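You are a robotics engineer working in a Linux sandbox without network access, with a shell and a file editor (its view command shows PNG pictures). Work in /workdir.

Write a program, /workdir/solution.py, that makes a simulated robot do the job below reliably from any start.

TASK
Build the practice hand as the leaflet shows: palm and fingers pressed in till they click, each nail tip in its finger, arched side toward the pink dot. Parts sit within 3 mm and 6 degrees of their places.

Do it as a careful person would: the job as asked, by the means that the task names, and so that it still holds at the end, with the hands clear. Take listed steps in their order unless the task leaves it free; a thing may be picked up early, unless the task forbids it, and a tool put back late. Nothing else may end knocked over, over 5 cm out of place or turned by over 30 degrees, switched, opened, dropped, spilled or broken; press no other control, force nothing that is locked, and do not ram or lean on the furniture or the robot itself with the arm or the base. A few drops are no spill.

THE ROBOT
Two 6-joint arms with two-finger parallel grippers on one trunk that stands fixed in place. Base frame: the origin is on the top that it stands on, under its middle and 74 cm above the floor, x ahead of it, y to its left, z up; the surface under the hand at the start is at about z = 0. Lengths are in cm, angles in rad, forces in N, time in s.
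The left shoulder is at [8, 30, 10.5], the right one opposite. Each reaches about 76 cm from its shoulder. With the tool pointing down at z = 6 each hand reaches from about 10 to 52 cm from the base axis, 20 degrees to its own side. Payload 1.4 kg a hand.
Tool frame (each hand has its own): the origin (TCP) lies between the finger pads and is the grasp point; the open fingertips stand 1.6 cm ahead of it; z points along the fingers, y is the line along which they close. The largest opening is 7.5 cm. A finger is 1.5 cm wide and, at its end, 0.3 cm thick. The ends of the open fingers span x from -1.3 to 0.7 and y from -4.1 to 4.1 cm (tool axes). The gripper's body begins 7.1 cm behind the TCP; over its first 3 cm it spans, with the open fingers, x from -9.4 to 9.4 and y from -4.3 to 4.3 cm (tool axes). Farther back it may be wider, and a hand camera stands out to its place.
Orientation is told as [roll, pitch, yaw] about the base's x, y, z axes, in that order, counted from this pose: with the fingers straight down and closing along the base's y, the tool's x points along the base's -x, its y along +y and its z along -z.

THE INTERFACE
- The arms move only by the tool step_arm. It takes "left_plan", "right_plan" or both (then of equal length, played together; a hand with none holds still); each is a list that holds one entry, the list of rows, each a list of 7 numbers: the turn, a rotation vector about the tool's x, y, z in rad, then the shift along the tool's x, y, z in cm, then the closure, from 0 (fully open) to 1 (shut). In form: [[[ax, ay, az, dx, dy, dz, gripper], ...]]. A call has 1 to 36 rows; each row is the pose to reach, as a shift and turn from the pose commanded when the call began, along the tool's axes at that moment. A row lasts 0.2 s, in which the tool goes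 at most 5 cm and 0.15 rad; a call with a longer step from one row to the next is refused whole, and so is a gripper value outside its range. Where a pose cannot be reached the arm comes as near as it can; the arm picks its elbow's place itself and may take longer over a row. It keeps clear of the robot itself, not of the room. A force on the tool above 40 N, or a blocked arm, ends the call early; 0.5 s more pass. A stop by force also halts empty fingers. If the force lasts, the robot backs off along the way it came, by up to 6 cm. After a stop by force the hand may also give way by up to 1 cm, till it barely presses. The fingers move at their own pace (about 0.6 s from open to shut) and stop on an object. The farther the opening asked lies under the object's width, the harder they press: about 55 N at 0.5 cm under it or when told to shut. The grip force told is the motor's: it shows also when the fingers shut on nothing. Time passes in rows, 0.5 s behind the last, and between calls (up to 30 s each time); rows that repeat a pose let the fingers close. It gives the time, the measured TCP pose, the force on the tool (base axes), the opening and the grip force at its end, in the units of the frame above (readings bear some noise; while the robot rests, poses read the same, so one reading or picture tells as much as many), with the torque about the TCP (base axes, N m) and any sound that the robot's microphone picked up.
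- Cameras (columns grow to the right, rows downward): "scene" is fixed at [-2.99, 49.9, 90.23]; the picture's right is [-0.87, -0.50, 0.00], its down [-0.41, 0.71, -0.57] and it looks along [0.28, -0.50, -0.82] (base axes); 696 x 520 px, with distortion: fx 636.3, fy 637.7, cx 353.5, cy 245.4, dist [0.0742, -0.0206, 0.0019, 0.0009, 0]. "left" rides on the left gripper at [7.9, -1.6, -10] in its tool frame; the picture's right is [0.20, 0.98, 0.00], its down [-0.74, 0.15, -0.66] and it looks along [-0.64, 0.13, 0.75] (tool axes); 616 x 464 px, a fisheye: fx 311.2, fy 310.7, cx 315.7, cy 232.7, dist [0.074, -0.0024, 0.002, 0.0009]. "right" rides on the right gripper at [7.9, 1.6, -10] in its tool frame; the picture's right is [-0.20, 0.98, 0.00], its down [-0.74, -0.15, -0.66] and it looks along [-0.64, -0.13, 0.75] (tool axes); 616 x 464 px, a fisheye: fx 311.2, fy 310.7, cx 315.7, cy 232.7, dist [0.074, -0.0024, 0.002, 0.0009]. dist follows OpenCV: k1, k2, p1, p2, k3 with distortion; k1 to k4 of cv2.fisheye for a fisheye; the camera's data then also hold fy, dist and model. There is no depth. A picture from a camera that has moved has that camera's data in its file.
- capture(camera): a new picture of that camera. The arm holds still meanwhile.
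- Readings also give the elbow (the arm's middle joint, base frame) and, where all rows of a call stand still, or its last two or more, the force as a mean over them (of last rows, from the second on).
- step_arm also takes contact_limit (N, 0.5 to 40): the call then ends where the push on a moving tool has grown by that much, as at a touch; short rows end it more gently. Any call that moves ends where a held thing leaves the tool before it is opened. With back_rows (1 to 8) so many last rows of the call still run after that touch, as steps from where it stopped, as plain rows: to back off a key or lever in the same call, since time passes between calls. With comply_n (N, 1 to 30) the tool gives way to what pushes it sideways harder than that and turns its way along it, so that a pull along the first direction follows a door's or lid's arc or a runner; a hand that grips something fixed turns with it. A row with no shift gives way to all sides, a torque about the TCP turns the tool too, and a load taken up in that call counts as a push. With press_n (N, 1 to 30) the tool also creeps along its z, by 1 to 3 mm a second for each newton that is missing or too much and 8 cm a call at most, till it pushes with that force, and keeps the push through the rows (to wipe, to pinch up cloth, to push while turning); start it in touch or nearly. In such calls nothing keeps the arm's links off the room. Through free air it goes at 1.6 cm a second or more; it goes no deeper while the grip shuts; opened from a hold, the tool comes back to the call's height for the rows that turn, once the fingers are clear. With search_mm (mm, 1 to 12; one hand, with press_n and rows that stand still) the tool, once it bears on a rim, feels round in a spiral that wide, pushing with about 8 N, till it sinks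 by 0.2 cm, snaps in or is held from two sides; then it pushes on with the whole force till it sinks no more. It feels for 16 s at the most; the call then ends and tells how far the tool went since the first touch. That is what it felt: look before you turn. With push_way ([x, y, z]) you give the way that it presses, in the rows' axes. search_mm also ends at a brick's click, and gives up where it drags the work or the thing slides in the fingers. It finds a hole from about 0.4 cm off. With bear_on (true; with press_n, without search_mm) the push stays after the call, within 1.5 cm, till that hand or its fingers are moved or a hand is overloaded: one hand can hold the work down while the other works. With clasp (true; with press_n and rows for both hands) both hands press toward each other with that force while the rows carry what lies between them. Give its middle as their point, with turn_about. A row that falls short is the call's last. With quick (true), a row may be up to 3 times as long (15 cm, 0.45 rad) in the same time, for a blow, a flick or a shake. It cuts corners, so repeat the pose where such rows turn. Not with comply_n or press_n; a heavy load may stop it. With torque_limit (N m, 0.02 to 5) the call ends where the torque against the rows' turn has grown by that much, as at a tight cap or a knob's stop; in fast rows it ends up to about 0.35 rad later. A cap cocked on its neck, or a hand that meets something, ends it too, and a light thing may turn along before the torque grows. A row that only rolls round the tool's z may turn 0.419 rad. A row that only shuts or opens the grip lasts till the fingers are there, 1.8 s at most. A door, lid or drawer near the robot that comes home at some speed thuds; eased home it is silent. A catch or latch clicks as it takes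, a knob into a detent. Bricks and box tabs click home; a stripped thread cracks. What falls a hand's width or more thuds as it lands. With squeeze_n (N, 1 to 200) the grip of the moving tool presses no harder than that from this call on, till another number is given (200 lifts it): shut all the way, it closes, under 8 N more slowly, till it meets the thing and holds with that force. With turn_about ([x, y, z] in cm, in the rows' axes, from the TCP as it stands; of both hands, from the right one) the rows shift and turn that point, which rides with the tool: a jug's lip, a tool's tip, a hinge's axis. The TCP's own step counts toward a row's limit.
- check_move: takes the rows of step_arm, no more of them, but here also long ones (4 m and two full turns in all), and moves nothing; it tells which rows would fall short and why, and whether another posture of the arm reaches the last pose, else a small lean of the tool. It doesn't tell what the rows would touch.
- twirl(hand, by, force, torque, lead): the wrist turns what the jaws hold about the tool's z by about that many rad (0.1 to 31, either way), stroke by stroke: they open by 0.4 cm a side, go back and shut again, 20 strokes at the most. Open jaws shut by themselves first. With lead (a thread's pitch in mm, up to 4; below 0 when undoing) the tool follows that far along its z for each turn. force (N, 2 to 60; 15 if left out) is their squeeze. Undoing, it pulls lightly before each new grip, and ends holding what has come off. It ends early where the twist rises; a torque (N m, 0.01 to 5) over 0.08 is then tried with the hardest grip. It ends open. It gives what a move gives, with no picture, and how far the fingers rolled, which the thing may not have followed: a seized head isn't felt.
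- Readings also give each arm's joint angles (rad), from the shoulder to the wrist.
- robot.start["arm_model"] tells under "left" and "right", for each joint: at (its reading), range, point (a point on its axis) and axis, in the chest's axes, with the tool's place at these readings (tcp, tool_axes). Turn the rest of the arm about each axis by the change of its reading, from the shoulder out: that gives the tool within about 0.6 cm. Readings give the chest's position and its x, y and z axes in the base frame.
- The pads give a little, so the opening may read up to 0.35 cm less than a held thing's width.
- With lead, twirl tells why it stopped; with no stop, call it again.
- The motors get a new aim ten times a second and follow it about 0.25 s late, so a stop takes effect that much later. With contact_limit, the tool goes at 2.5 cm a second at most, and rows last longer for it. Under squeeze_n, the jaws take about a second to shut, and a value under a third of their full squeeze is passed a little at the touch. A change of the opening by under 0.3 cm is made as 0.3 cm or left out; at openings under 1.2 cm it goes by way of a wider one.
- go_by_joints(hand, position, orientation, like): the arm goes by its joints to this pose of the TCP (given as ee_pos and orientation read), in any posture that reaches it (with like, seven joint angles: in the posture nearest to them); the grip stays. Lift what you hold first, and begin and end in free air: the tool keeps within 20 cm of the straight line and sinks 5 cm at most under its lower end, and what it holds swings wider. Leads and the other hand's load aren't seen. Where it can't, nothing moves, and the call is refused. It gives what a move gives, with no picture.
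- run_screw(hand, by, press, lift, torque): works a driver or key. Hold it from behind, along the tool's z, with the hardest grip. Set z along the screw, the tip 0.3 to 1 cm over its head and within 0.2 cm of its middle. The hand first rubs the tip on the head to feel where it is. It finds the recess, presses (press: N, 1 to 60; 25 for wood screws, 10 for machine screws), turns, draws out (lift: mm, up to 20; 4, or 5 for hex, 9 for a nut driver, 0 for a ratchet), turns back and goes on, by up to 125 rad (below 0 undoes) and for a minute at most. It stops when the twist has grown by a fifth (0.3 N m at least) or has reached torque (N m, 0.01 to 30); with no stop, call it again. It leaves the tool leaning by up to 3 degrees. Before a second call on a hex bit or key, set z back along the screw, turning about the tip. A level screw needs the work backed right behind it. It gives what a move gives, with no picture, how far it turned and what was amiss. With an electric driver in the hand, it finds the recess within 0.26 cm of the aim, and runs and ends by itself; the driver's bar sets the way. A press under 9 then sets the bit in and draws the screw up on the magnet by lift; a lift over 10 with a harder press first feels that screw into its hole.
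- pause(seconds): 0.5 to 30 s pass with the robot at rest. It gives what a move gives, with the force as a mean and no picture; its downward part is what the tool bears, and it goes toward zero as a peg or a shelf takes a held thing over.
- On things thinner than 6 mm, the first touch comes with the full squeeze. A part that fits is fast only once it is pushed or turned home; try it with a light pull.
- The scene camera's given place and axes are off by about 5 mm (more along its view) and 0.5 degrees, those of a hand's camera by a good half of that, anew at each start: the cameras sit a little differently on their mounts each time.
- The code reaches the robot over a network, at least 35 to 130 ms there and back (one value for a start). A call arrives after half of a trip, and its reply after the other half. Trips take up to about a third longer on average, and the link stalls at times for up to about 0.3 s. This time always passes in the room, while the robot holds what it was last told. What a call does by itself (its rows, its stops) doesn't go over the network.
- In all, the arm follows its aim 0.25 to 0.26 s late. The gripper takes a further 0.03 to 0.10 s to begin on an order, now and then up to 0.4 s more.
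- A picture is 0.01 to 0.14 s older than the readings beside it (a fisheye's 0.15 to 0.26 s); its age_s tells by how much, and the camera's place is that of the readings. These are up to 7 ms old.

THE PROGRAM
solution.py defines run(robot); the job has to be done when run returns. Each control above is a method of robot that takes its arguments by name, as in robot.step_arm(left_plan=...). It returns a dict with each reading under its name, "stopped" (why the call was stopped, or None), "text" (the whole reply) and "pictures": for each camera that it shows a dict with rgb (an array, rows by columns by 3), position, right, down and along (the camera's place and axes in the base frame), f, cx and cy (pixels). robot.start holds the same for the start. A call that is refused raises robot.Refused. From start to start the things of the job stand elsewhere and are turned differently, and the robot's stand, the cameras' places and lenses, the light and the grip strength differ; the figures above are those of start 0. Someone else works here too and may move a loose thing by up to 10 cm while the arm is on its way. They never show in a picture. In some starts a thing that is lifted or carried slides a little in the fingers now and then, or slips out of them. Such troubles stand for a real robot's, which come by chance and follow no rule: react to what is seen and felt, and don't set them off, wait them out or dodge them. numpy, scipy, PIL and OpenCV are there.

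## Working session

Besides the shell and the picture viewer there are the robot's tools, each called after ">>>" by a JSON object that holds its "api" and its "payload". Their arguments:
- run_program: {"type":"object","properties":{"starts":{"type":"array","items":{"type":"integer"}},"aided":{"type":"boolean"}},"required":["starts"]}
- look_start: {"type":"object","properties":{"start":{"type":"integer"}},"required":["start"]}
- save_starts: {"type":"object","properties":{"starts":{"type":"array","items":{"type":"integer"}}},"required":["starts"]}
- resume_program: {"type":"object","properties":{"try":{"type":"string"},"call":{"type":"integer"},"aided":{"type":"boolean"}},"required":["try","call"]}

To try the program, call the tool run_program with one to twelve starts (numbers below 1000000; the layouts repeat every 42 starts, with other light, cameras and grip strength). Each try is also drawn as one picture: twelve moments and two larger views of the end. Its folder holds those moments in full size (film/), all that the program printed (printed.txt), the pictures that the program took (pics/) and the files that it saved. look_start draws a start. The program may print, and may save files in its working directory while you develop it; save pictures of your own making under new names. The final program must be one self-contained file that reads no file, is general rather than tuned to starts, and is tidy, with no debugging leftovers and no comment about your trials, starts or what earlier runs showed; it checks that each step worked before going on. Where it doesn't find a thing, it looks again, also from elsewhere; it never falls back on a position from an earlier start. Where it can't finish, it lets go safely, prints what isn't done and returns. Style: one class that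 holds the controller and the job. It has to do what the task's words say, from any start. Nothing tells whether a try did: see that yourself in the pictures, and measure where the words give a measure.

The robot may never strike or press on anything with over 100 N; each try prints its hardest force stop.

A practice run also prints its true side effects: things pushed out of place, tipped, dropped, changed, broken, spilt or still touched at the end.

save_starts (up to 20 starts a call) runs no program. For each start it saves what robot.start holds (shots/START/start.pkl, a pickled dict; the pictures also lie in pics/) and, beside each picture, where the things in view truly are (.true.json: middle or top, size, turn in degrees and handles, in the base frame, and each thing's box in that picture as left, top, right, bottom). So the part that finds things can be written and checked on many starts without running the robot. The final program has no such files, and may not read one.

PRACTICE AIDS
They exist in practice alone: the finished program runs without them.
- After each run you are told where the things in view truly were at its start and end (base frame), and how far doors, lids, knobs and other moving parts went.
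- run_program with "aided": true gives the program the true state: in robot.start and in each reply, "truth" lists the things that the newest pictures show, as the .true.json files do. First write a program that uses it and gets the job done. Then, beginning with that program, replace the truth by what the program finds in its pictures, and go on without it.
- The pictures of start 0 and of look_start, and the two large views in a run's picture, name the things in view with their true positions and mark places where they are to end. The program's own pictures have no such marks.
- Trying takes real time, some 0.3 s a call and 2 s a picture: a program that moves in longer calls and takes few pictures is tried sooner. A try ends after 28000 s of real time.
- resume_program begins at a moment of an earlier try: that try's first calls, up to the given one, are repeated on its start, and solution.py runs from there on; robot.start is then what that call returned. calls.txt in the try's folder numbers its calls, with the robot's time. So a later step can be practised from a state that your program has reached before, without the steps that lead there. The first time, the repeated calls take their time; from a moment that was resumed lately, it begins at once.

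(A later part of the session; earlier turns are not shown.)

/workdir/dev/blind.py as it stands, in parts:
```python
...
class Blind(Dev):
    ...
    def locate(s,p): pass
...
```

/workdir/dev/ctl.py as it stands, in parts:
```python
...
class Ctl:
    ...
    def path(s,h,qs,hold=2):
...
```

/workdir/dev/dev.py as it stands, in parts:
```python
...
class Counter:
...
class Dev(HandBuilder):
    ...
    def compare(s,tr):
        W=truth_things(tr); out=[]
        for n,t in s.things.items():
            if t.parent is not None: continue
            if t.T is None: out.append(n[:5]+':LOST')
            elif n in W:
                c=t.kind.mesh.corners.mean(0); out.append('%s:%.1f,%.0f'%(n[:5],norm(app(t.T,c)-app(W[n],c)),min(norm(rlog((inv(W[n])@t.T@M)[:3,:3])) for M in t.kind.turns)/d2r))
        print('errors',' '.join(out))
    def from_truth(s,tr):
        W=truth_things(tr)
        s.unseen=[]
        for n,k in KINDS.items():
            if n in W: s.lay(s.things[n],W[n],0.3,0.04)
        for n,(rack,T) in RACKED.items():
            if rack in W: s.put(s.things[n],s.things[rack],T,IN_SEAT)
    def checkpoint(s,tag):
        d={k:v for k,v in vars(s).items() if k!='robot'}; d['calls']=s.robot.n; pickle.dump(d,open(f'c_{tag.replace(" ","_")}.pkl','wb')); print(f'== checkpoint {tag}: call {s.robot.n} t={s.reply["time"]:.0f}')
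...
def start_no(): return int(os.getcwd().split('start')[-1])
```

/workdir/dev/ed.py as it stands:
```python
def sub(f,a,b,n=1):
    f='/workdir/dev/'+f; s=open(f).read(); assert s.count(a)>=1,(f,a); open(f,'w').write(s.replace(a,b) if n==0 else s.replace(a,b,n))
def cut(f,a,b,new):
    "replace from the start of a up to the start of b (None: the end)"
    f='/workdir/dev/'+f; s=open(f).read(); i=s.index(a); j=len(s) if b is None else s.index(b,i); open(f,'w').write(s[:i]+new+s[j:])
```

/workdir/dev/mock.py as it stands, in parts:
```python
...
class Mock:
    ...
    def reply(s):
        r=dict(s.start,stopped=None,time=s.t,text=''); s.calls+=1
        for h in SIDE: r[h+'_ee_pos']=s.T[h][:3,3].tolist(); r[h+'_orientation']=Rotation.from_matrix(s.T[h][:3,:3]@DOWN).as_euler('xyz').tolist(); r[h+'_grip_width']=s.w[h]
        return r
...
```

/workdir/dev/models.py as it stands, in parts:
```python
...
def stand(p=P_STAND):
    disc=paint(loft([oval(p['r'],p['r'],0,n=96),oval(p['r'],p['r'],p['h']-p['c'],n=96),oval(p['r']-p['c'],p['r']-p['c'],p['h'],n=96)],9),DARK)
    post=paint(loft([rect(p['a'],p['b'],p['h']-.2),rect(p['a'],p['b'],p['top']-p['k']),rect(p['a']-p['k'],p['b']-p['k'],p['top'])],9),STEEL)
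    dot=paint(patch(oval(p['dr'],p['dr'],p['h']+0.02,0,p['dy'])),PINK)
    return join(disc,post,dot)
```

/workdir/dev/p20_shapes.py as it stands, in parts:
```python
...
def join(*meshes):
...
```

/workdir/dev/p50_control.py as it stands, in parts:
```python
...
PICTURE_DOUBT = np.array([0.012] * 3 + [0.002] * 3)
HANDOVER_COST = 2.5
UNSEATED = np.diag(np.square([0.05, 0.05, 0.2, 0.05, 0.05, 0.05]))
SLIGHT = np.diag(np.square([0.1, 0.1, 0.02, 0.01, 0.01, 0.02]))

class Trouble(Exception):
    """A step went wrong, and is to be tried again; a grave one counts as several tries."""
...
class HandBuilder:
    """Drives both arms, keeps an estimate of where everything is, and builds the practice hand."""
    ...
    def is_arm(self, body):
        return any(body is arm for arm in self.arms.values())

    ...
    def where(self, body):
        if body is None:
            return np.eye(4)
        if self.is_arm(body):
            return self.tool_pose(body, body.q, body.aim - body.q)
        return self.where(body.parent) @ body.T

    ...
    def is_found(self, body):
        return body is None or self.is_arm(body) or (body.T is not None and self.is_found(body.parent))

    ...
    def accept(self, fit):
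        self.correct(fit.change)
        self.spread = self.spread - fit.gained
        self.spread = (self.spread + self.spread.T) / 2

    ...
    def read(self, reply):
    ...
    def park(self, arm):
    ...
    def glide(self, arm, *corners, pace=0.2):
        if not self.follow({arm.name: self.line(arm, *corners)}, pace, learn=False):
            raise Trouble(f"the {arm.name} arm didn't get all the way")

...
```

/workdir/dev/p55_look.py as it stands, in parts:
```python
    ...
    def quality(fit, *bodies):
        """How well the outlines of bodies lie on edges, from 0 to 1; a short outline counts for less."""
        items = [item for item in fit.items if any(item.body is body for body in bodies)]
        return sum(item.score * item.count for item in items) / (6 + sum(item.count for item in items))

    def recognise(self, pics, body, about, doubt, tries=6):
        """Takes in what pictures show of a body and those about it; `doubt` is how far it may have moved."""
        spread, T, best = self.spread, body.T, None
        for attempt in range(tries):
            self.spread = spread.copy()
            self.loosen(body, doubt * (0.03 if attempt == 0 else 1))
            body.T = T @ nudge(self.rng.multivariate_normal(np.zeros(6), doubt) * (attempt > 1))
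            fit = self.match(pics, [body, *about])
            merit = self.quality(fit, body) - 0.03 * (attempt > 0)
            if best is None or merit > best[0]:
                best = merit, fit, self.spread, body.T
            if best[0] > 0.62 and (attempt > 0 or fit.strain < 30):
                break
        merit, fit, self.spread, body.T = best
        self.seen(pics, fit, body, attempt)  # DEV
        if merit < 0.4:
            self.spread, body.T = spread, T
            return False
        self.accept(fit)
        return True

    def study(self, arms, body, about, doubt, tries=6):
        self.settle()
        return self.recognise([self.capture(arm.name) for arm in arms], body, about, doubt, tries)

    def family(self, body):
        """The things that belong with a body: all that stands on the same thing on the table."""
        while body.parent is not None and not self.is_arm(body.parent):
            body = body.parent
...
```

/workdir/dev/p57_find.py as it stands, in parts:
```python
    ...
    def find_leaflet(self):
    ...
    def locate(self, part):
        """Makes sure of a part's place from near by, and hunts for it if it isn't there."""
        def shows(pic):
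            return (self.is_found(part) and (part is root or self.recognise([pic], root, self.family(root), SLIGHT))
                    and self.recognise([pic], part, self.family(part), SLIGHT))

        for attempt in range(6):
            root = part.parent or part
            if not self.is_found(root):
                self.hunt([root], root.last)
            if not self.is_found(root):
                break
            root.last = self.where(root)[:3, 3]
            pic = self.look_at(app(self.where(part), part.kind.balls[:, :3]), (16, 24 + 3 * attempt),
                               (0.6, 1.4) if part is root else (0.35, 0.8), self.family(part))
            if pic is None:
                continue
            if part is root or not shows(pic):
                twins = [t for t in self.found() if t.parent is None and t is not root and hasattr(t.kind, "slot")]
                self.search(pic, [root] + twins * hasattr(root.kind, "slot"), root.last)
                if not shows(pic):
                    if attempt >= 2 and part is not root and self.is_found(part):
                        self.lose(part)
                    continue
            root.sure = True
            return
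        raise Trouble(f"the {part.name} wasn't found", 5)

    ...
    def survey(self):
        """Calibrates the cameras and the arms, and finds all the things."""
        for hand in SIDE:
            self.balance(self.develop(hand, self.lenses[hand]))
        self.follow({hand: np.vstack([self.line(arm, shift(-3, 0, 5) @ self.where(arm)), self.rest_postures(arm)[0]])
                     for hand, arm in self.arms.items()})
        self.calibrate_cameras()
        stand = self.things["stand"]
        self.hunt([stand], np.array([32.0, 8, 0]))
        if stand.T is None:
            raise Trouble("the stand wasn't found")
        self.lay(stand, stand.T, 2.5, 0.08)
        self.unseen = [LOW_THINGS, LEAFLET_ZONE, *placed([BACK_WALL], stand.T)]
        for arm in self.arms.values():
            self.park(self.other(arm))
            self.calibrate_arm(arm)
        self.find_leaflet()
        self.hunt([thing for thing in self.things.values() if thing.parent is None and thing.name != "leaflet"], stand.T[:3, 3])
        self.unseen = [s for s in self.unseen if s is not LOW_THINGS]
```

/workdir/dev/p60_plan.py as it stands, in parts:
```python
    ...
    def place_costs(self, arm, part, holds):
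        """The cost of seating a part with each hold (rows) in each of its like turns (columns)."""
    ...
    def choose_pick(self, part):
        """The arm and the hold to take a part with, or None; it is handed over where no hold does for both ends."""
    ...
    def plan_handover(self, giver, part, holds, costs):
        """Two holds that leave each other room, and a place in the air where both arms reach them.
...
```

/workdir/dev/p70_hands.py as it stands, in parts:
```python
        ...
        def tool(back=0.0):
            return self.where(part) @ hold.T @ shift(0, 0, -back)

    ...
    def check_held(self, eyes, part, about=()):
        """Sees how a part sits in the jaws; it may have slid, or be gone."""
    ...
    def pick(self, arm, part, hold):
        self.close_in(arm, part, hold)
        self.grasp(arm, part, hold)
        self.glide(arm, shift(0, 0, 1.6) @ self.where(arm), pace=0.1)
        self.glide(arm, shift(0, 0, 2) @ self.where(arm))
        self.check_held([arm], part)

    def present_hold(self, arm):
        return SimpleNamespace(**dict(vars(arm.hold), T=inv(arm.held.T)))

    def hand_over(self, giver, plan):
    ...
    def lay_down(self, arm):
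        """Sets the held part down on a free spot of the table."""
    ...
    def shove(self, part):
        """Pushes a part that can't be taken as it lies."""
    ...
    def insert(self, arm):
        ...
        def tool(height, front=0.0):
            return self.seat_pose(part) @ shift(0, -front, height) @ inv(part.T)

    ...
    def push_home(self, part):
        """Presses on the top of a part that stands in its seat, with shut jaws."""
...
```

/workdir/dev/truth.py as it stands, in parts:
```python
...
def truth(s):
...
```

```bash
cd /workdir/dev; cat p70_hands.py
```

```text
    # ------------------------------------------------------------ taking and handing over

    def close_in(self, arm, part, hold):
        """Brings the jaws to a hold on a part, by sight."""
        def tool(back=0.0):
            return self.where(part) @ hold.T @ shift(0, 0, -back)

        subject = part.parent if getattr(part.parent, "name", "").endswith("rack") else part
        eyes = [arm, part.parent] if self.is_arm(part.parent) else [arm]
        self.set_jaws(arm, hold.opening)
        self.travel(arm, self.joints_for(arm, tool(4)), [self.joints_for(arm, tool())])
        if not self.study(eyes, subject, self.family(part), SLIGHT):
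            subject.sure = False
            raise Trouble(f"the {part.name} isn't where it was")
        trim = np.zeros(3)
        for back, near, strokes in ((2.2, 0.4, 3), (0, 0.2, 5)):
            for _ in range(strokes):
                self.glide(arm, tool(back + 1.8) @ shift(*trim), tool(back) @ shift(*trim))
                self.settle()
                miss = app(inv(tool(back)), self.where(arm)[:3, 3])
                print('   close_in miss', back, miss * 10)  # DEV
                trim -= 0.75 * miss * (1 if back or miss[2] > -0.7 else np.array([1, 1, 0]))
                if norm(miss) < near and abs(miss @ tool()[2, :3]) < near / 2:
                    break
        if norm(miss) > 0.35:
            self.glide(arm, tool(4))
            raise Trouble(f"the jaws don't get to the {part.name}")

    def grasp(self, arm, part, hold):
        T = inv(self.where(arm)) @ self.where(part)
        arm.closure = 1.0
        for squeeze, rows in ((5, 7), (hold.squeeze, 3)):
            self.play({arm.name: [arm.aim] * rows}, squeeze_n=squeeze)
        print('   grasp width', arm.opening, hold.width)  # DEV
        if not max(hold.width - 0.7, 0.05) < arm.opening < hold.width + 0.4:
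            (part.parent or part).sure = False
            self.release(arm, hold.opening)
            raise Trouble(f"the jaws didn't close on the {part.name}")
        self.put(part, arm, shift(0, -app(T, hold.point)[1], 0) @ T, IN_SEAT)
        self.loosen(part, self.in_hand(part))
        arm.held, arm.hold = part, hold

    def release(self, arm, opening):
        """Opens the jaws and draws them back."""
        arm.held = arm.hold = None
        self.set_jaws(arm, opening)
        self.glide(arm, self.where(arm) @ shift(0, 0, -4))

    @staticmethod
    def in_hand(part, scale=1):
        """How far a held part may have slid and pivoted between the pads."""
        into = adjoint(inv(part.T) @ shift(0.05, 0, 0.85))
        return into @ np.diag(np.square([0.15, 0.08, 0.15, 0.045, 0.09, 0.045])) @ into.T * scale ** 2

    def check_held(self, eyes, part, about=()):
        """Sees how a part sits in the jaws; it may have slid, or be gone."""
        arm = part.parent
        if not (self.study(eyes, part, about, self.in_hand(part)) or self.study(eyes, part, about, self.in_hand(part, 3), 16)):
            if arm.opening < 0.6:
                arm.held = arm.hold = None
                self.lose(part)
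            raise Trouble(f"the {part.name} doesn't show in the jaws")

    def pick(self, arm, part, hold):
        self.close_in(arm, part, hold)
        self.grasp(arm, part, hold)
        self.glide(arm, shift(0, 0, 1.6) @ self.where(arm), pace=0.1)
        self.glide(arm, shift(0, 0, 2) @ self.where(arm))
        self.check_held([arm], part)

    def present_hold(self, arm):
        return SimpleNamespace(**dict(vars(arm.hold), T=inv(arm.held.T)))

    def hand_over(self, giver, plan):
        part, taker = giver.held, self.other(giver)
        self.travel(giver, self.joints_for(giver, plan.place @ plan.given.T))
        self.check_held([giver], part)
        self.close_in(taker, part, plan.taken)
        self.grasp(taker, part, plan.taken)
        self.release(giver, plan.given.opening)
        self.check_held([taker, giver], part)

    def lay_down(self, arm):
        """Sets the held part down on a free spot of the table."""
        part, hold = arm.held, self.present_hold(arm)
        rest = self.resting_place(arm, part, hold)
        if rest is None:
            raise Trouble(f"no way to set the {part.name} down")
        self.travel(arm, self.joints_for(arm, shift(0, 0, 4) @ rest @ hold.T))
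        self.glide(arm, shift(0, 0, -0.3) @ rest @ hold.T, pace=0.12)
        self.settle()
        rest[:2, 3] = self.where(part)[:2, 3]
        self.lay_found(part, rest, 0.4, 0.05)
        part.sure = False
        self.release(arm, hold.opening)

    def shove(self, part):
        """Pushes a part that can't be taken as it lies."""
        plan = part.parent is None and self.plan_shove(part)
        if not plan:
            raise Trouble(f"no way to take the {part.name}", 3)
        print('shove', plan.arm.name, '%.1f' % plan.cost, plan.stroke, fmt(twist(inv(self.where(part)) @ plan.after)))  # DEV
        self.close_in(plan.arm, part, plan.hold)
        end = shift(*plan.stroke) @ self.where(plan.arm)
        self.lay_found(part, plan.after, 1.0, 0.2)
        part.sure = False
        self.glide(plan.arm, end, pace=0.12)
        self.glide(plan.arm, shift(*-unit(plan.stroke)) @ end, shift(*(4 * Z - unit(plan.stroke))) @ end)
        self.set_jaws(plan.arm, FULL_OPENING)

    # ------------------------------------------------------------ seating

    def run_up(self, arm, top, held):
        """A joint motion to lead into a downward stroke, so that no joint sticks or turns back in it."""
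        ends = self.joints_for(arm, top @ np.array([np.eye(4), shift(0, 0, -1)]) @ held)
        offsets = self.rng.uniform([-0.25, -0.8, 0.8, -0.04, -0.04, -0.06], [0.25, -0.3, 1.8, 0.04, 0.04, 0.06], (600, 6))
        runs, slope = ends[0] - self.joints_for(arm, top @ nudge(offsets) @ held), ends[1] - ends[0]
        along = np.where(abs(slope) > 0.003, runs * np.sign(slope), abs(runs))
        merit = np.minimum(along / [0.012, 0.02, 0.02, 0.02, 0.02, 0.02], 1).sum(1)
        return runs[np.argmax(merit + 100 * np.minimum(margin(ends[0] - runs) - 0.02, 0))]

    def peck(self, arm, tools, run):
        """One smooth stroke through two tool poses, after drawing back by the run-up."""
        lag = np.where(run < 0, *self.lags(arm, arm.q))
        top, bottom = self.joints_for(arm, tools, lag)
        back = np.linspace(arm.q, top, 3)[1:].tolist() + np.linspace(top, top - run, 4)[1:].tolist()
        rows = np.vstack([back, top - run, np.linspace(top - run, top, 7)[1:], np.linspace(top, bottom, 5)[1:], bottom])
        return self.play({arm.name: np.vstack([self.led(arm, rows[:6]), rows[6:] + lag])})

    def offset(self, part):
        return twist(inv(self.seat_pose(part)) @ self.where(part))

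    def enter(self, arm, part, eyes):
        """Pecks at a seat till the part is in its mouth, correcting by sight after each stroke."""
        place, trim = SEATS[part.name], np.zeros(6)
        about = self.family(self.things[place.base])
        mouth = shift(0, 0, place.depth)
        run = self.run_up(arm, self.seat_pose(part) @ mouth, inv(part.T))
        for attempt in range(14):
            heights, front = ((0.7, 0.3), 2 * place.lean) if attempt == 0 else ((0.25, -0.65), 0)
            frames = self.seat_pose(part) @ mouth @ pose(None, np.outer(heights, Z) - front * Y)
            self.peck(arm, frames @ nudge(trim) @ shift(0, place.lean * (attempt > 0), 0) @ inv(part.T), run)
            self.settle()
            miss = twist(inv(frames[1]) @ self.where(part))
            self.recognise([self.capture(eye.name) for eye in eyes], part, about, self.in_hand(part))
            offset = self.offset(part)
            print('   peck', attempt, 'miss', fmt(miss), 'off', fmt(offset - mouth[2, 3] * np.eye(6)[2]))  # DEV
            if offset[2] < place.depth - 0.25 and norm(offset[:2]) < 0.2:
                return
            trim -= 0.7 * miss * ([1, 1, 1, 1, 1, 1] if attempt == 0 else [1, 1, 0, 0, 0, 0.5])
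        self.glide(arm, shift(0, 0, 2.5) @ self.where(arm))
        raise Trouble(f"the {part.name} doesn't go into its place")

    def bear(self, arm, q, point, force, rows=3):
        """Has the tool, at the joint angles q, bear down on a point."""
        aim = q + self.pushing(arm, q, point, -force * Z)
        return self.play({arm.name: np.vstack([np.linspace(arm.aim, aim, rows + 1)[1:], aim])})

    def press(self, arm, part, tool, point, forces):
        """Presses harder and harder, with the tool due at a pose, till a click is heard or the tool slides past that."""
        q, self.sounds = self.joints_for(arm, tool), []
        for force in forces:
            whole = self.bear(arm, q, point, force)
            sunk = (tool - self.where(arm))[2, 3]
            print('   press', force, 'off', fmt(twist(inv(self.seat_pose(part)) @ self.where(arm) @ inv(tool) @ self.seat_pose(part))), self.reply[arm.name + '_wrist_force'], self.sounds)  # DEV
            if "snap" in self.sounds or not whole or sunk > 0.45:
                break
        self.bear(arm, arm.q, point, 2, 4)

    def clicked(self):
        return [sound for sound in self.sounds if sound != "thud"][-1:] == ["snap"]

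    def insert(self, arm):
        part, other = arm.held, self.other(arm)
        place = SEATS[part.name]
        base = self.things[place.base]
        turned = part.kind.turns[self.place_costs(arm, part, [self.present_hold(arm)]).argmin()]
        self.put(part, arm, part.T @ inv(turned), IN_SEAT)
        self.loosen(part, self.in_hand(part))

        def tool(height, front=0.0):
            return self.seat_pose(part) @ shift(0, -front, height) @ inv(part.T)

        way = self.joints_for(arm, np.array([tool(place.depth + 2.3, 1.5), tool(place.depth), tool(0), tool(0) @ shift(0, 0, -4)]))
        self.travel(arm, way[0], way)
        mouth = self.seat_pose(part) @ shift(0, 0, place.depth)
        points = app(mouth, np.stack(grid([-0.6, 0.6], [-0.5], [0.1, 0.8, 1.5]), -1))
        own = unit((tool(place.depth) @ self.cameras[arm.name].T)[:3, 3] - mouth[:3, 3])
        self.watch(other, points, (11, 20), (0.15, 0.9), [part], self.arm_balls(arm, way),
                   lambda ways: norm(np.cross(ways, own)) - 0.5 * ways @ mouth[:3, 1])
        eyes, about = [arm, other], self.family(base)
        self.check_held(eyes, part, about)
        self.glide(arm, tool(place.depth + 1.5, 0.5))
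        self.sounds = []
        self.enter(arm, part, eyes)
        self.follow({arm.name: self.line(arm, tool(-0.3))}, 0.12, learn=False)
        self.study(eyes, part, about, self.in_hand(part))
        print('   down', fmt(self.offset(part)))  # DEV
        if place.clicks and not self.clicked():
            self.press(arm, part, shift(0, 0, -self.offset(part)[2]) @ self.where(arm), self.seat_pose(part)[:3, 3], self.FORCES)
        height = self.offset(part)[2] if part.kind.tone != SKIN or not place.clicks else 0.1
        self.put(part, base, place.T @ shift(0, 0, max(height, 0)), UNSEATED)
        self.release(arm, arm.hold.opening)
        self.judge(eyes, part)

    FORCES = (5, 10, 15, 19, 23, 27, 31)

    def judge(self, eyes, part):
        """Sees whether a part that was let go in its seat is home."""
        place = SEATS[part.name]
        if not self.study(eyes, part, self.family(part), UNSEATED):
            self.lose(part)
            raise Trouble(f"the {part.name} didn't stay in its place")
        offset = self.offset(part)
        print('   released', fmt(offset), self.sounds)  # DEV
        part.home = self.clicked() if place.clicks else offset[2] < 0.15
        part.home &= norm(offset[:3]) < 0.3 and norm(offset[3:5]) < 0.1
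        if part.home:
            self.put(part, part.parent, place.T, IN_SEAT)

    def push_home(self, part):
        """Presses on the top of a part that stands in its seat, with shut jaws."""
        pushes, place = part.kind.pushes, SEATS[part.name]
        costs = {hand: self.push_costs(arm, part, pushes) for hand, arm in self.arms.items()}
        arm = self.arms[min(costs, key=lambda hand: costs[hand].min())]
        if not np.isfinite(costs[arm.name].min()):
            raise Trouble(f"no way to press on the {part.name}")
        push = pushes[costs[arm.name].argmin()]
        print('   push', arm.name, '%.1f' % costs[arm.name].min(), push.T[:3, 2], push.T[:3, 0])  # DEV
        self.close_in(arm, part, push)
        tool = shift(0, 0, -HOVER - self.offset(part)[2]) @ self.where(part) @ push.T
        self.follow({arm.name: self.line(arm, tool)}, 0.1, learn=False)
        self.press(arm, part, tool, app(self.where(part), push.point), range(5, 50, 5) if place.clicks else (3, 6))
        self.glide(arm, shift(0, 0, 1.5) @ self.where(arm), shift(0, 0, 1.5) @ self.where(arm) @ shift(0, 0, -3))
        self.set_jaws(arm, 4.0)
        self.put(part, part.parent, place.T, UNSEATED)
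        self.judge([arm], part)

    # ------------------------------------------------------------ the job

    def advance(self, part):
        """Does the next thing that brings a part nearer to its place."""
        if self.is_arm(part.parent):
            arm, hold = part.parent, self.present_hold(part.parent)
            if np.isfinite(self.place_costs(arm, part, [hold]).min()):
                return self.insert(arm)
            plan = self.plan_handover(arm, part, [hold], np.zeros(1))
            print('handover' if plan else 'lay down')  # DEV
            return self.hand_over(arm, plan) if plan else self.lay_down(arm)
        if part.parent is self.things[SEATS[part.name].base]:
            return self.push_home(part)
        if not (self.is_found(part) and (part.parent or part).sure):
            self.locate(part)
        choice = self.choose_pick(part)
        if choice is None:
            return self.shove(part)
        print('pick', part.name, choice.arm.name, '%.1f' % choice.cost, 'tool z', choice.hold.T[:3, 2], 'y', choice.hold.T[:3, 1])  # DEV
        return self.pick(choice.arm, part, choice.hold)

    def mount(self, part):
        tries = 18
        while tries > 0:
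            tries -= 1
            try:
                self.advance(part)
            except Trouble as trouble:
                print(f"{part.name}: {trouble}")
                tries -= trouble.weight - 1
                self.shunned += [(arm, self.where(arm)) for arm in self.arms.values()]
            if part.home:
                self.shunned = []
                return
        raise Trouble(f"the {part.name} couldn't be put in its place")
```

```bash
cd /workdir/dev; cat dev.py lib.py blind.py bl.sh mock.py build.py lp.sh sl.py ed.py truth.py; cat ../solution.py
```

```text
from lib import *
from truth import truth
def truth_things(tr):
    "name -> world pose, in my frames"
    out={}; R=lambda t:rz(t['yaw']*d2r); med=[]
    for t in tr:
        n=t['name']; c=np.array(t['centre'],float); flat=pose(R(t),[c[0],c[1],0])
        if n=='hand stand': out['stand']=flat
        elif 'leaflet' in n: out['leaflet']=flat@shift(0,-9.65,0)
        elif 'rack' in n or n=='wrist piece': out[n]=flat
        elif n=='wrist cuff': out['cuff']=flat
        elif n=='palm': out[n]=pose(R(t)@rx(1.655),c)@shift(1.3,0,-4)
        elif n=='thumb': out[n]=pose(R(t)@rx(86*d2r)@rz(.18),c)@shift(.55,0,-2.2)
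        elif n=='short finger': out[n]=pose(R(t)@rx(-np.pi/2),c)@shift(0,0,-2.2)
        elif 'nail' in n and 'tip rack' not in out: out['tip rack']=flat@shift(-3.4*(list(NAIL_TONES).index(n.split()[0])-2),0,0)
    return out
class Counter:
    def __init__(s,robot,n=0): s.r=robot; s.n=n; s.start=robot.start; s.Refused=robot.Refused
    def __getattr__(s,k):
        f=getattr(s.r,k)
        def g(**kw):
            s.n+=1; r=f(**kw)
            new={x:r[x] for x in r if x not in s.start and x not in('truth','pictures','text','taken') and 'mean' not in x and 'joints allow' not in x and 'so far' not in x}
            if new or r.get('stopped'): print('      !',s.n,k,r.get('stopped'),new)
            return r
        return g
class Dev(HandBuilder):
    n=0
    def save_pic(s,pic,tag,**kw):
        d={k:v for k,v in pic.items() if k not in('soft','items','balls')}; cam=s.cameras[pic['name']]
        d.update(tag=tag,eye=s.where(cam),mount=cam.T,gains=s.gains[pic['name']],arms={h:dict(q=a.q,aim=a.aim,opening=a.opening,T=s.where(a)) for h,a in s.arms.items()},things={t.name:s.where(t) for t in s.found()},time=s.reply['time'],**kw)
        pickle.dump(d,open(f'p{s.n:03d}.pkl','wb')); s.n+=1
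    shots=0
    def seen(s,pics,fit,body,attempt):
        q=s.quality(fit,body); s.shots+=1
        print(f'      look {s.shots} {body.name[:6]} q{q:.2f} try{attempt} strain {fit.strain:.0f}',' '.join(f'{i.pic["name"][0]}:{i.body.name[:4]}{i.score*100:.0f}/{i.count}' for i in fit.items if i.count>15))
        ims=[]
        for p in pics:
            c=project(p,app(inv(s.where(s.cameras[p['name']]))@s.where(body),body.kind.mesh.corners)); m=(c.max(0)+c.min(0))/2; r=max((c.max(0)-c.min(0)).max()*0.6,55)
            m=np.clip(m,r if r<230 else 230,[616-min(r,230),464-min(r,230)])
            ims.append(draw(p,fit.items,400,np.r_[m-r,m+r],f'{s.shots} {p["name"]}',rad=10))
        cv2.imwrite(f'l{s.shots:03d}.jpg',sheet(ims,2))
    def overlay(s,pic,text):
        s.shots+=1; items=[i for i in s.stage(pic) if not s.is_arm(i.body)]; cv2.imwrite(f'l{s.shots:03d}.jpg',draw(pic,items,616,[0,0,616,464],f'{s.shots} {text}',rad=8))
    def searched(s,pic,things,finds):
        s.overlay(pic,'search'); out=[]
        for t in things:
            f=sorted([x[:2] for x in finds if x[2] is t])[::-1]
            if f: out.append(t.name[:5]+('+' if t.T is not None else '-')+','.join('%.1f/%.0f'%(a,b*100) for a,b in f[:2]))
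        print(f'      search {s.shots}',' '.join(out))
    def leaflet_seen(s,pic,best):
        t=s.things['leaflet']; t.T=best[1]; s.overlay(pic,'leaflet'); t.T=None; print(f'      leaflet {s.shots} {best[0]:.2f}')
    def compare(s,tr):
        W=truth_things(tr); out=[]
        for n,t in s.things.items():
            if t.parent is not None: continue
            if t.T is None: out.append(n[:5]+':LOST')
            elif n in W:
                c=t.kind.mesh.corners.mean(0); out.append('%s:%.1f,%.0f'%(n[:5],norm(app(t.T,c)-app(W[n],c)),min(norm(rlog((inv(W[n])@t.T@M)[:3,:3])) for M in t.kind.turns)/d2r))
        print('errors',' '.join(out))
    def from_truth(s,tr):
        W=truth_things(tr)
        s.unseen=[]
        for n,k in KINDS.items():
            if n in W: s.lay(s.things[n],W[n],0.3,0.04)
        for n,(rack,T) in RACKED.items():
            if rack in W: s.put(s.things[n],s.things[rack],T,IN_SEAT)
    def checkpoint(s,tag):
        d={k:v for k,v in vars(s).items() if k!='robot'}; d['calls']=s.robot.n; pickle.dump(d,open(f'c_{tag.replace(" ","_")}.pkl','wb')); print(f'== checkpoint {tag}: call {s.robot.n} t={s.reply["time"]:.0f}')
    @classmethod
    def restore(c,robot,run,tag):
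        s=c.__new__(c); d=pickle.load(open(rundir(run)+f'/c_{tag.replace(" ","_")}.pkl','rb')); s.robot=Counter(robot,d.pop('calls')); vars(s).update(d)
        for t in s.things.values(): t.kind=KINDS[t.name]
        return s
def start_no(): return int(os.getcwd().split('start')[-1])
import os; os.environ["OMP_NUM_THREADS"]=os.environ["OPENBLAS_NUM_THREADS"]="1"
# dev: everything of the final program plus helpers
import glob,pickle,time,sys,os
import linecache
_src=''.join(open(f).read() for f in sorted(glob.glob('/workdir/dev/p[0-9][0-9]_*.py')))
linecache.cache['all']=(len(_src),None,_src.splitlines(True),'all'); exec(compile(_src,'all','exec'))
np.set_printoptions(precision=3,suppress=True,linewidth=200)
NS=SimpleNamespace; d2r=np.pi/180
def rundir(run): return sorted(glob.glob(f'/workdir/runs/{run}*'))[0]
def load(run,i): return pickle.load(open(rundir(run)+f'/p{i:03d}.pkl','rb'))
def sheet(ims,cols):
    h=max(i.shape[0] for i in ims); w=max(i.shape[1] for i in ims); rows=-(-len(ims)//cols); S=np.zeros((rows*h,cols*w,3),np.uint8)
    for k,i in enumerate(ims): S[k//cols*h:k//cols*h+i.shape[0],k%cols*w:k%cols*w+i.shape[1]]=i
    return S
def show(ims,cols,name='a'): cv2.imwrite(f'/workdir/out/{name}.png',sheet(ims,cols))
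def draw(pic,items=(),size=400,box=None,text='',pad=12,dots=True,rad=12):
    im=(255*(pic['rgb'][:,:,::-1]/255.)**0.75).astype(np.uint8); P=[]
    for it in items:
        if it.pic is not pic and it.pic['rgb'] is not pic['rgb']: continue
        if hasattr(it,'points') and len(it.points.point): P.append((project(pic,app(it.T,it.points.local)),misfit(it,0.8)[1]))
        elif not hasattr(it,'points'):
            p=seen_outline(it,2.5); P.append((p.pixel,np.full(len(p.pixel),-1)))
    if box is None:
        uv=np.vstack([p for p,_ in P]) if P and sum(len(p) for p,_ in P) else np.array([[0,0],[im.shape[1],im.shape[0]]]); box=np.r_[uv.min(0)-pad,uv.max(0)+pad]
    box=np.clip(np.array(box).astype(int),0,[im.shape[1],im.shape[0]]*2); sc=size/max(box[2]-box[0],box[3]-box[1],1)
    im=cv2.resize(im[box[1]:box[3],box[0]:box[2]],None,fx=sc,fy=sc,interpolation=cv2.INTER_CUBIC)
    for uv,w in P if dots else ():
        for p,a in zip(uv,w): cv2.circle(im,tuple(np.rint(((p-box[:2]+.5)*sc-.5)*16).astype(int)),rad,(0,255,0) if a>0.5 else (0,0,255) if a>=0 else (255,255,0),-1,cv2.LINE_AA,4)
    im=im[::-1,::-1].copy() if pic['model']=='fisheye' else im
    cv2.putText(im,text,(3,14),0,0.45,(0,255,255),1); return im
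def fmt(x): return '(%5.1f %5.1f %5.1f|%4.1f %4.1f %4.1f)'%(*(x[:3]*10),*(x[3:]/d2r))
def camera_pose(pic):
    return pose(rexp(rlog(np.transpose([pic["right"], pic["down"], pic["along"]]))), pic["position"])


from dev import *
from mock import Mock
import io,contextlib
class Blind(Dev):
    "perfect arms and eyes: tests planning only"
    def setup(s,n):
        s.from_truth(truth(n)); s.t=0; s.notes=[]; s.unseen=placed([BACK_WALL],s.things['stand'].T)
        for a in s.arms.values(): a.q=a.aim=s.rest_postures(a)[0]; a.synced=True; a.friction*=1e-6; a.error*=0
        for t in s.things.values(): t.sure=True
    def play(s,aims,**o):
        for h,rows in aims.items():
            a=s.arms[h]; rows=s.short_rows(a,rows); a.q=a.aim=rows[-1]; s.t+=0.2*len(rows)+.5
            if margin(rows).min()<-0.01 and 'squeeze_n' not in o: s.notes.append('LIMIT%.2f'%margin(rows).min())
            a.opening=FULL_OPENING*(1-a.closure) if a.closure<1 else s.width
        return True
    def follow(s,ways,pace=1.0,hold=2,learn=True): return super().follow(ways,pace,hold,False)
    def grasp(s,arm,part,hold): s.width=hold.width if arm.held is None else arm.opening; return super().grasp(arm,part,hold)
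    def settle(s): s.t+=.6
    def capture(s,n): s.t+=2; return None
    def recognise(s,*a,**k): return True
    def locate(s,p): pass
    def press(s,*a): s.sounds=['snap']
    def watch(s,arm,*a,**k):
        r=super().watch(arm,*a,**k)
        if not r: s.notes.append('noeye')
        return r
    def hand_over(s,*a): s.notes.append('H'); return super().hand_over(*a)
    def shove(s,*a): s.notes.append('S'); return super().shove(*a)
    def lay_down(s,*a): s.notes.append('L'); return super().lay_down(*a)
    def insert(s,arm):
        s.notes.append('%s%.1f'%(arm.name[0]+'E'*(arm.hold.cost==3),s.place_costs(arm,arm.held,[s.present_hold(arm)]).min())); return super().insert(arm)
    def advance(s,p):
        try: super().advance(p)
        except Trouble as e:
            s.notes.append('<'+str(e)[:22]+'>')
            if sum(n[0]=='<' for n in s.notes)>2: raise RuntimeError('x')
            raise
if __name__=='__main__':
  for n in map(int,sys.argv[1:]):
    s=Blind(Mock(n)); s.setup(n); out=[]; t0=time.time()
    for step in STEPS:
        for name in step:
            p=s.things[name]; s.notes=[]
            try:
                if not s.is_found(p): raise Trouble('?')
                with contextlib.redirect_stdout(io.StringIO()): s.mount(p)
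                if SEATS[name].clicks:
                    c=min(s.push_costs(a,p,p.kind.pushes).min() for a in s.arms.values())
                    if c>2.5: s.notes.append('push%.1f'%c)
            except (Trouble,RuntimeError) as e:
                s.notes.append('FAIL' if s.notes else '?'); s.put(p,s.things[SEATS[name].base],SEATS[name].T,IN_SEAT); s.shunned=[]
                for a in s.arms.values(): a.q=a.aim=s.rest_postures(a)[0]; a.held=None
            out.append(name[:2]+':'+','.join(s.notes))
    print(n,' '.join(out),'%.0f/%.0f'%(s.t,time.time()-t0),flush=True)
sort -n /tmp/b0.txt /tmp/b1.txt | sed -E 's/ [a-z]{2}:[lr][01]\.[0-9]( |$)/ /g;s/ [a-z]{2}:[lr][01]\.[0-9]( |$)/ /g; s/ (pa|th|sh):H,[lr][01]\.[0-9]( |$)/ /g; s/ (pa|th|sh):H,[lr][01]\.[0-9]( |$)/ /g;s/ [a-z]{2}:[lr][01]\.[0-9]( |$)/ /g' | cut -c1-300
from lib import *
import runpy
class Mock:
    class Refused(Exception): pass
    def __init__(s,n):
        s.start=pickle.load(open(f'/workdir/shots/{n}/start.pkl','rb')); s.t=0; s.w={h:7.5 for h in SIDE}; s.calls=0
        s.T={h:pose(Rotation.from_euler('xyz',s.start[h+'_orientation']).as_matrix()@DOWN,s.start[h+'_ee_pos']) for h in SIDE}
    def reply(s):
        r=dict(s.start,stopped=None,time=s.t,text=''); s.calls+=1
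        for h in SIDE: r[h+'_ee_pos']=s.T[h][:3,3].tolist(); r[h+'_orientation']=Rotation.from_matrix(s.T[h][:3,:3]@DOWN).as_euler('xyz').tolist(); r[h+'_grip_width']=s.w[h]
        return r
    def step_arm(s,**k):
        for h in SIDE:
            if h+'_plan' in k:
                R=np.array(k[h+'_plan'][0]); assert 1<=len(R)<=36 and 0<=R[:,6].min() and R[:,6].max()<=1; T=np.concatenate([[np.eye(4)],pose(rexp(R[:,:3]),R[:,3:6])]); d=twist(inv(T[:-1])@T[1:])
                assert norm(d[:,:3]).max()<5 and norm(d[:,3:]).max()<0.15,d
                assert margin(ik(h,s.T[h]@T)).min()>-0.035,ik(h,s.T[h]@T)
                s.T[h]=s.T[h]@T[-1]; s.w[h]=7.5*(1-R[-1,6]); n=len(R)
        s.t+=0.2*n+0.5; return s.reply()
    def go_by_joints(s,hand,position,orientation): s.T[hand]=pose(Rotation.from_euler('xyz',orientation).as_matrix()@DOWN,position); s.t+=1; return s.reply()
    def pause(s,seconds): s.t+=seconds; return s.reply()
    def capture(s,camera): return s.start
if __name__=='__main__':
    n=int(sys.argv[1]); os.makedirs(f'/tmp/m_start{n}',exist_ok=True); os.chdir(f'/tmp/m_start{n}'); m=Mock(n); t=time.time(); runpy.run_path('/workdir/solution.py')['run'](m); print('sim',m.t,'calls',m.calls,'cpu',time.time()-t)
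import glob,os
def source(): return ''.join(open(f).read() for f in sorted(glob.glob('/workdir/dev/p[0-9][0-9]_*.py')))
if __name__=='__main__':
    open('/workdir/solution.py','w').write(source())
#!/bin/bash
# lp.sh run [grep] : short log
sed -E 's/ [lr]:[a-z ]{3,4}[0-9]+\/[0-9]+//g' /workdir/runs/$1*/printed.txt | cut -c1-${W:-150}
from lib import *
# sl.py run cols n n n  -> sheet of look pictures
show([cv2.imread(rundir(sys.argv[1])+f'/l{int(n):03d}.jpg') for n in sys.argv[3:]],int(sys.argv[2]))
def sub(f,a,b,n=1):
    f='/workdir/dev/'+f; s=open(f).read(); assert s.count(a)>=1,(f,a); open(f,'w').write(s.replace(a,b) if n==0 else s.replace(a,b,n))
def cut(f,a,b,new):
    "replace from the start of a up to the start of b (None: the end)"
    f='/workdir/dev/'+f; s=open(f).read(); i=s.index(a); j=len(s) if b is None else s.index(b,i); open(f,'w').write(s[:i]+new+s[j:])
import json,glob,os
import numpy as np
def truth(s):
    out=[]
    for c in ('scene','left','right'):
        for t in json.load(open(f'/workdir/shots/{s}/pics/000_{c}.true.json'))['things']:
            if not any(o['name']==t['name'] and o['centre']==t['centre'] for o in out): out.append(t)
    if not any(t['name']=='hand stand' for t in out) and os.path.exists('/workdir/dev/stands.json'):
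        p=json.load(open('/workdir/dev/stands.json')).get(str(s%42))
        if p: out.append(dict(name='hand stand',centre=p+[3.8],yaw=-90))
    return out
import sys; sys.path.insert(0,'/workdir/dev')
from dev import *
def run(robot):
    s=Dev(Counter(robot)); s.survey(); s.compare(truth(start_no()%42)); s.checkpoint('survey')
    for n in ('purple nail','yellow nail','teal nail'):
        s.things[n].kind.holds=[h for h in s.things[n].kind.holds if h.cost>=0.9]
        s.mount(s.things[n]); s.checkpoint(n)
```

```bash
cd /workdir/dev; cat > /tmp/e.py <<'EOF'
import sys; sys.path.insert(0,'/workdir/dev')
from ed import *
sub('blind.py',"s.from_truth(truth(n)); s.t=0;","s.from_truth(truth(n)); s.t=0; s.width=0;")
sub('blind.py',"    def shove(s,*a): s.notes.append('S');","    def push_home(s,*a): s.width=0; return super().push_home(*a)\n    def shove(s,*a): s.width=0; s.notes.append('S');")
sub('blind.py',"    def recognise(s,*a,**k): return True\n","    def recognise(s,*a,**k): return True\n    def shows(s,*a): return True\n")
sub('p70_hands.py','''    FORCES = (5, 10, 15, 19, 23, 27, 31)

''','')
sub('p70_hands.py','self.FORCES','PRESS_FORCES')
sub('p50_control.py','HANDOVER_COST = 2.5\n','HANDOVER_COST = 2.5\nPRESS_FORCES = (5, 10, 15, 19, 23, 27, 31)\n')
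sub('p55_look.py','''        self.accept(fit)
        return True

    def study''','''        self.accept(fit)
        self.fit = fit
        return True

    def shows(self, body):
        """Whether the latest pictures leave it open that a body is where it is thought to be."""
        items = [item for item in self.fit.items if item.body is body]
        return sum(item.count for item in items) < 40 or self.quality(self.fit, body) > 0.3

    def study''')
sub('p50_control.py','        self.sounds = []\n','        self.sounds, self.fit = [], None\n')
sub('p57_find.py','def shows(pic):','def there(pic):')
sub('p57_find.py','not shows(pic)','not there(pic)',0)
sub('p70_hands.py','''        self.check_held(eyes, part, about)
        self.glide(arm, tool(place.depth + 1.5, 0.5))
''','''        self.check_held(eyes, part, about)
        if not self.shows(base):
            self.things["stand"].sure = False
            raise Trouble(f"the {base.name} isn't where it was")
        self.glide(arm, tool(place.depth + 1.5, 0.5))
''')
cut('p70_hands.py','    # ------------------------------------------------------------ the job',None,'')
open('/workdir/dev/p80_job.py','w').write('''    # ------------------------------------------------------------ the job

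    def advance(self, part):
        """Does the next thing that brings a part nearer to its place."""
        if not self.things["stand"].sure:
            return self.locate(self.things["stand"])
        if self.is_arm(part.parent):
            arm, hold = part.parent, self.present_hold(part.parent)
            if np.isfinite(self.place_costs(arm, part, [hold]).min()):
                return self.insert(arm)
            plan = self.plan_handover(arm, part, [hold], np.zeros(1))
            print('handover' if plan else 'lay down')  # DEV
            return self.hand_over(arm, plan) if plan else self.lay_down(arm)
        if part.parent is self.things[SEATS[part.name].base]:
            return self.push_home(part)
        if not (self.is_found(part) and (part.parent or part).sure):
            self.locate(part)
        choice = self.choose_pick(part)
        if choice is None:
            return self.shove(part)
        print('pick', part.name, choice.arm.name, '%.1f' % choice.cost, 'tool z', choice.hold.T[:3, 2], 'y', choice.hold.T[:3, 1])  # DEV
        return self.pick(choice.arm, part, choice.hold)

    def mount(self, part):
        tries = 18
        while tries > 0:
            tries -= 1
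            try:
                self.advance(part)
            except Trouble as trouble:
                print(f"{part.name}: {trouble}")
                tries -= trouble.weight - 1
                self.shunned += [(arm, self.where(arm)) for arm in self.arms.values()]
            if part.home:
                self.shunned = []
                return
        raise Trouble(f"the {part.name} couldn't be put in its place")

    def stand_clear(self):
        """Sets down what is still held, and takes both hands away from the work."""
        for _ in range(3):
            for arm in self.arms.values():
                try:
                    if arm.held is not None:
                        self.lay_down(arm)
                    self.park(arm)
                except Trouble as trouble:
                    print(trouble)

    def build(self):
        try:
            self.survey()
            self.checkpoint('survey')  # DEV
            for name in SEATS:
                self.mount(self.things[name])
                self.checkpoint(name)  # DEV
        except Trouble as trouble:
            print(trouble)
        self.stand_clear()
        missing = [name for name in SEATS if not self.things[name].home]
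        print("Not done: " + ", ".join(missing) if missing else "The hand is built.")


def run(robot):
    HandBuilder(robot).build()
''')
sub('p57_find.py',"        self.find_leaflet()\n","        stand.sure = True\n        self.find_leaflet()\n")
sub('dev.py',"print(f'== checkpoint {tag}: call {s.robot.n} t={s.reply[\"time\"]:.0f}')","print(f'== checkpoint {tag}: call {s.robot.n} t={s.reply[\"time\"]:.0f}',flush=True)\n        if tag=='survey': s.compare(truth(start_no()%42))")
sub('dev.py',"if k!='robot'}","if k not in('robot','fit')}")
open('/workdir/dev/dev.py','a').write('''def quiet(f):
    "full log to log.txt, only the gist to stdout"
    import contextlib,traceback
    with open('log.txt','w',buffering=1) as o, contextlib.redirect_stdout(o):
        try: f()
        except Exception: traceback.print_exc(file=o)
    L=open('log.txt').read().splitlines()
    print('\\n'.join([l[:110] for l in L if not l.startswith((' ','==','pick','handover','errors'))][-14:]+[l for l in L if l.startswith('==')][-1:]))
''')
open('/workdir/solution.py','w').write('''import sys; sys.path.insert(0,'/workdir/dev')
from dev import *
def run(robot):
    quiet(lambda: Dev(Counter(robot)).build())
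''')
sub('lp.sh','/workdir/runs/$1*/printed.txt','$(ls /workdir/runs/$1*/log.txt /workdir/runs/$1*/printed.txt 2>/dev/null | head -1)')
EOF
python /tmp/e.py; cp ../solution.py /workdir/dev/whole.py; timeout 300 python blind.py 27 5 2>&1 | cut -c1-400
```

```text
27 cu:l0.5,noeye wr:l0.7 pa:H,l0.3 in:l0.4 mi:r0.7 ri:r0.6 th:H,l0.4 sh:H,l0.6 re:l1.3 pu:r0.9 ye:r0.9 te:r0.8 bl:r0.7 1043/27
5 cu:S,l0.4,noeye wr:r0.4 pa:S,H,r1.4 in:r0.4 mi:l1.0 ri:l1.1 th:H,H,l0.4 sh:H,H,r1.5 re:l1.0 pu:rE0.7 ye:l0.8 te:l0.9 bl:rE1.1 1153/27
```

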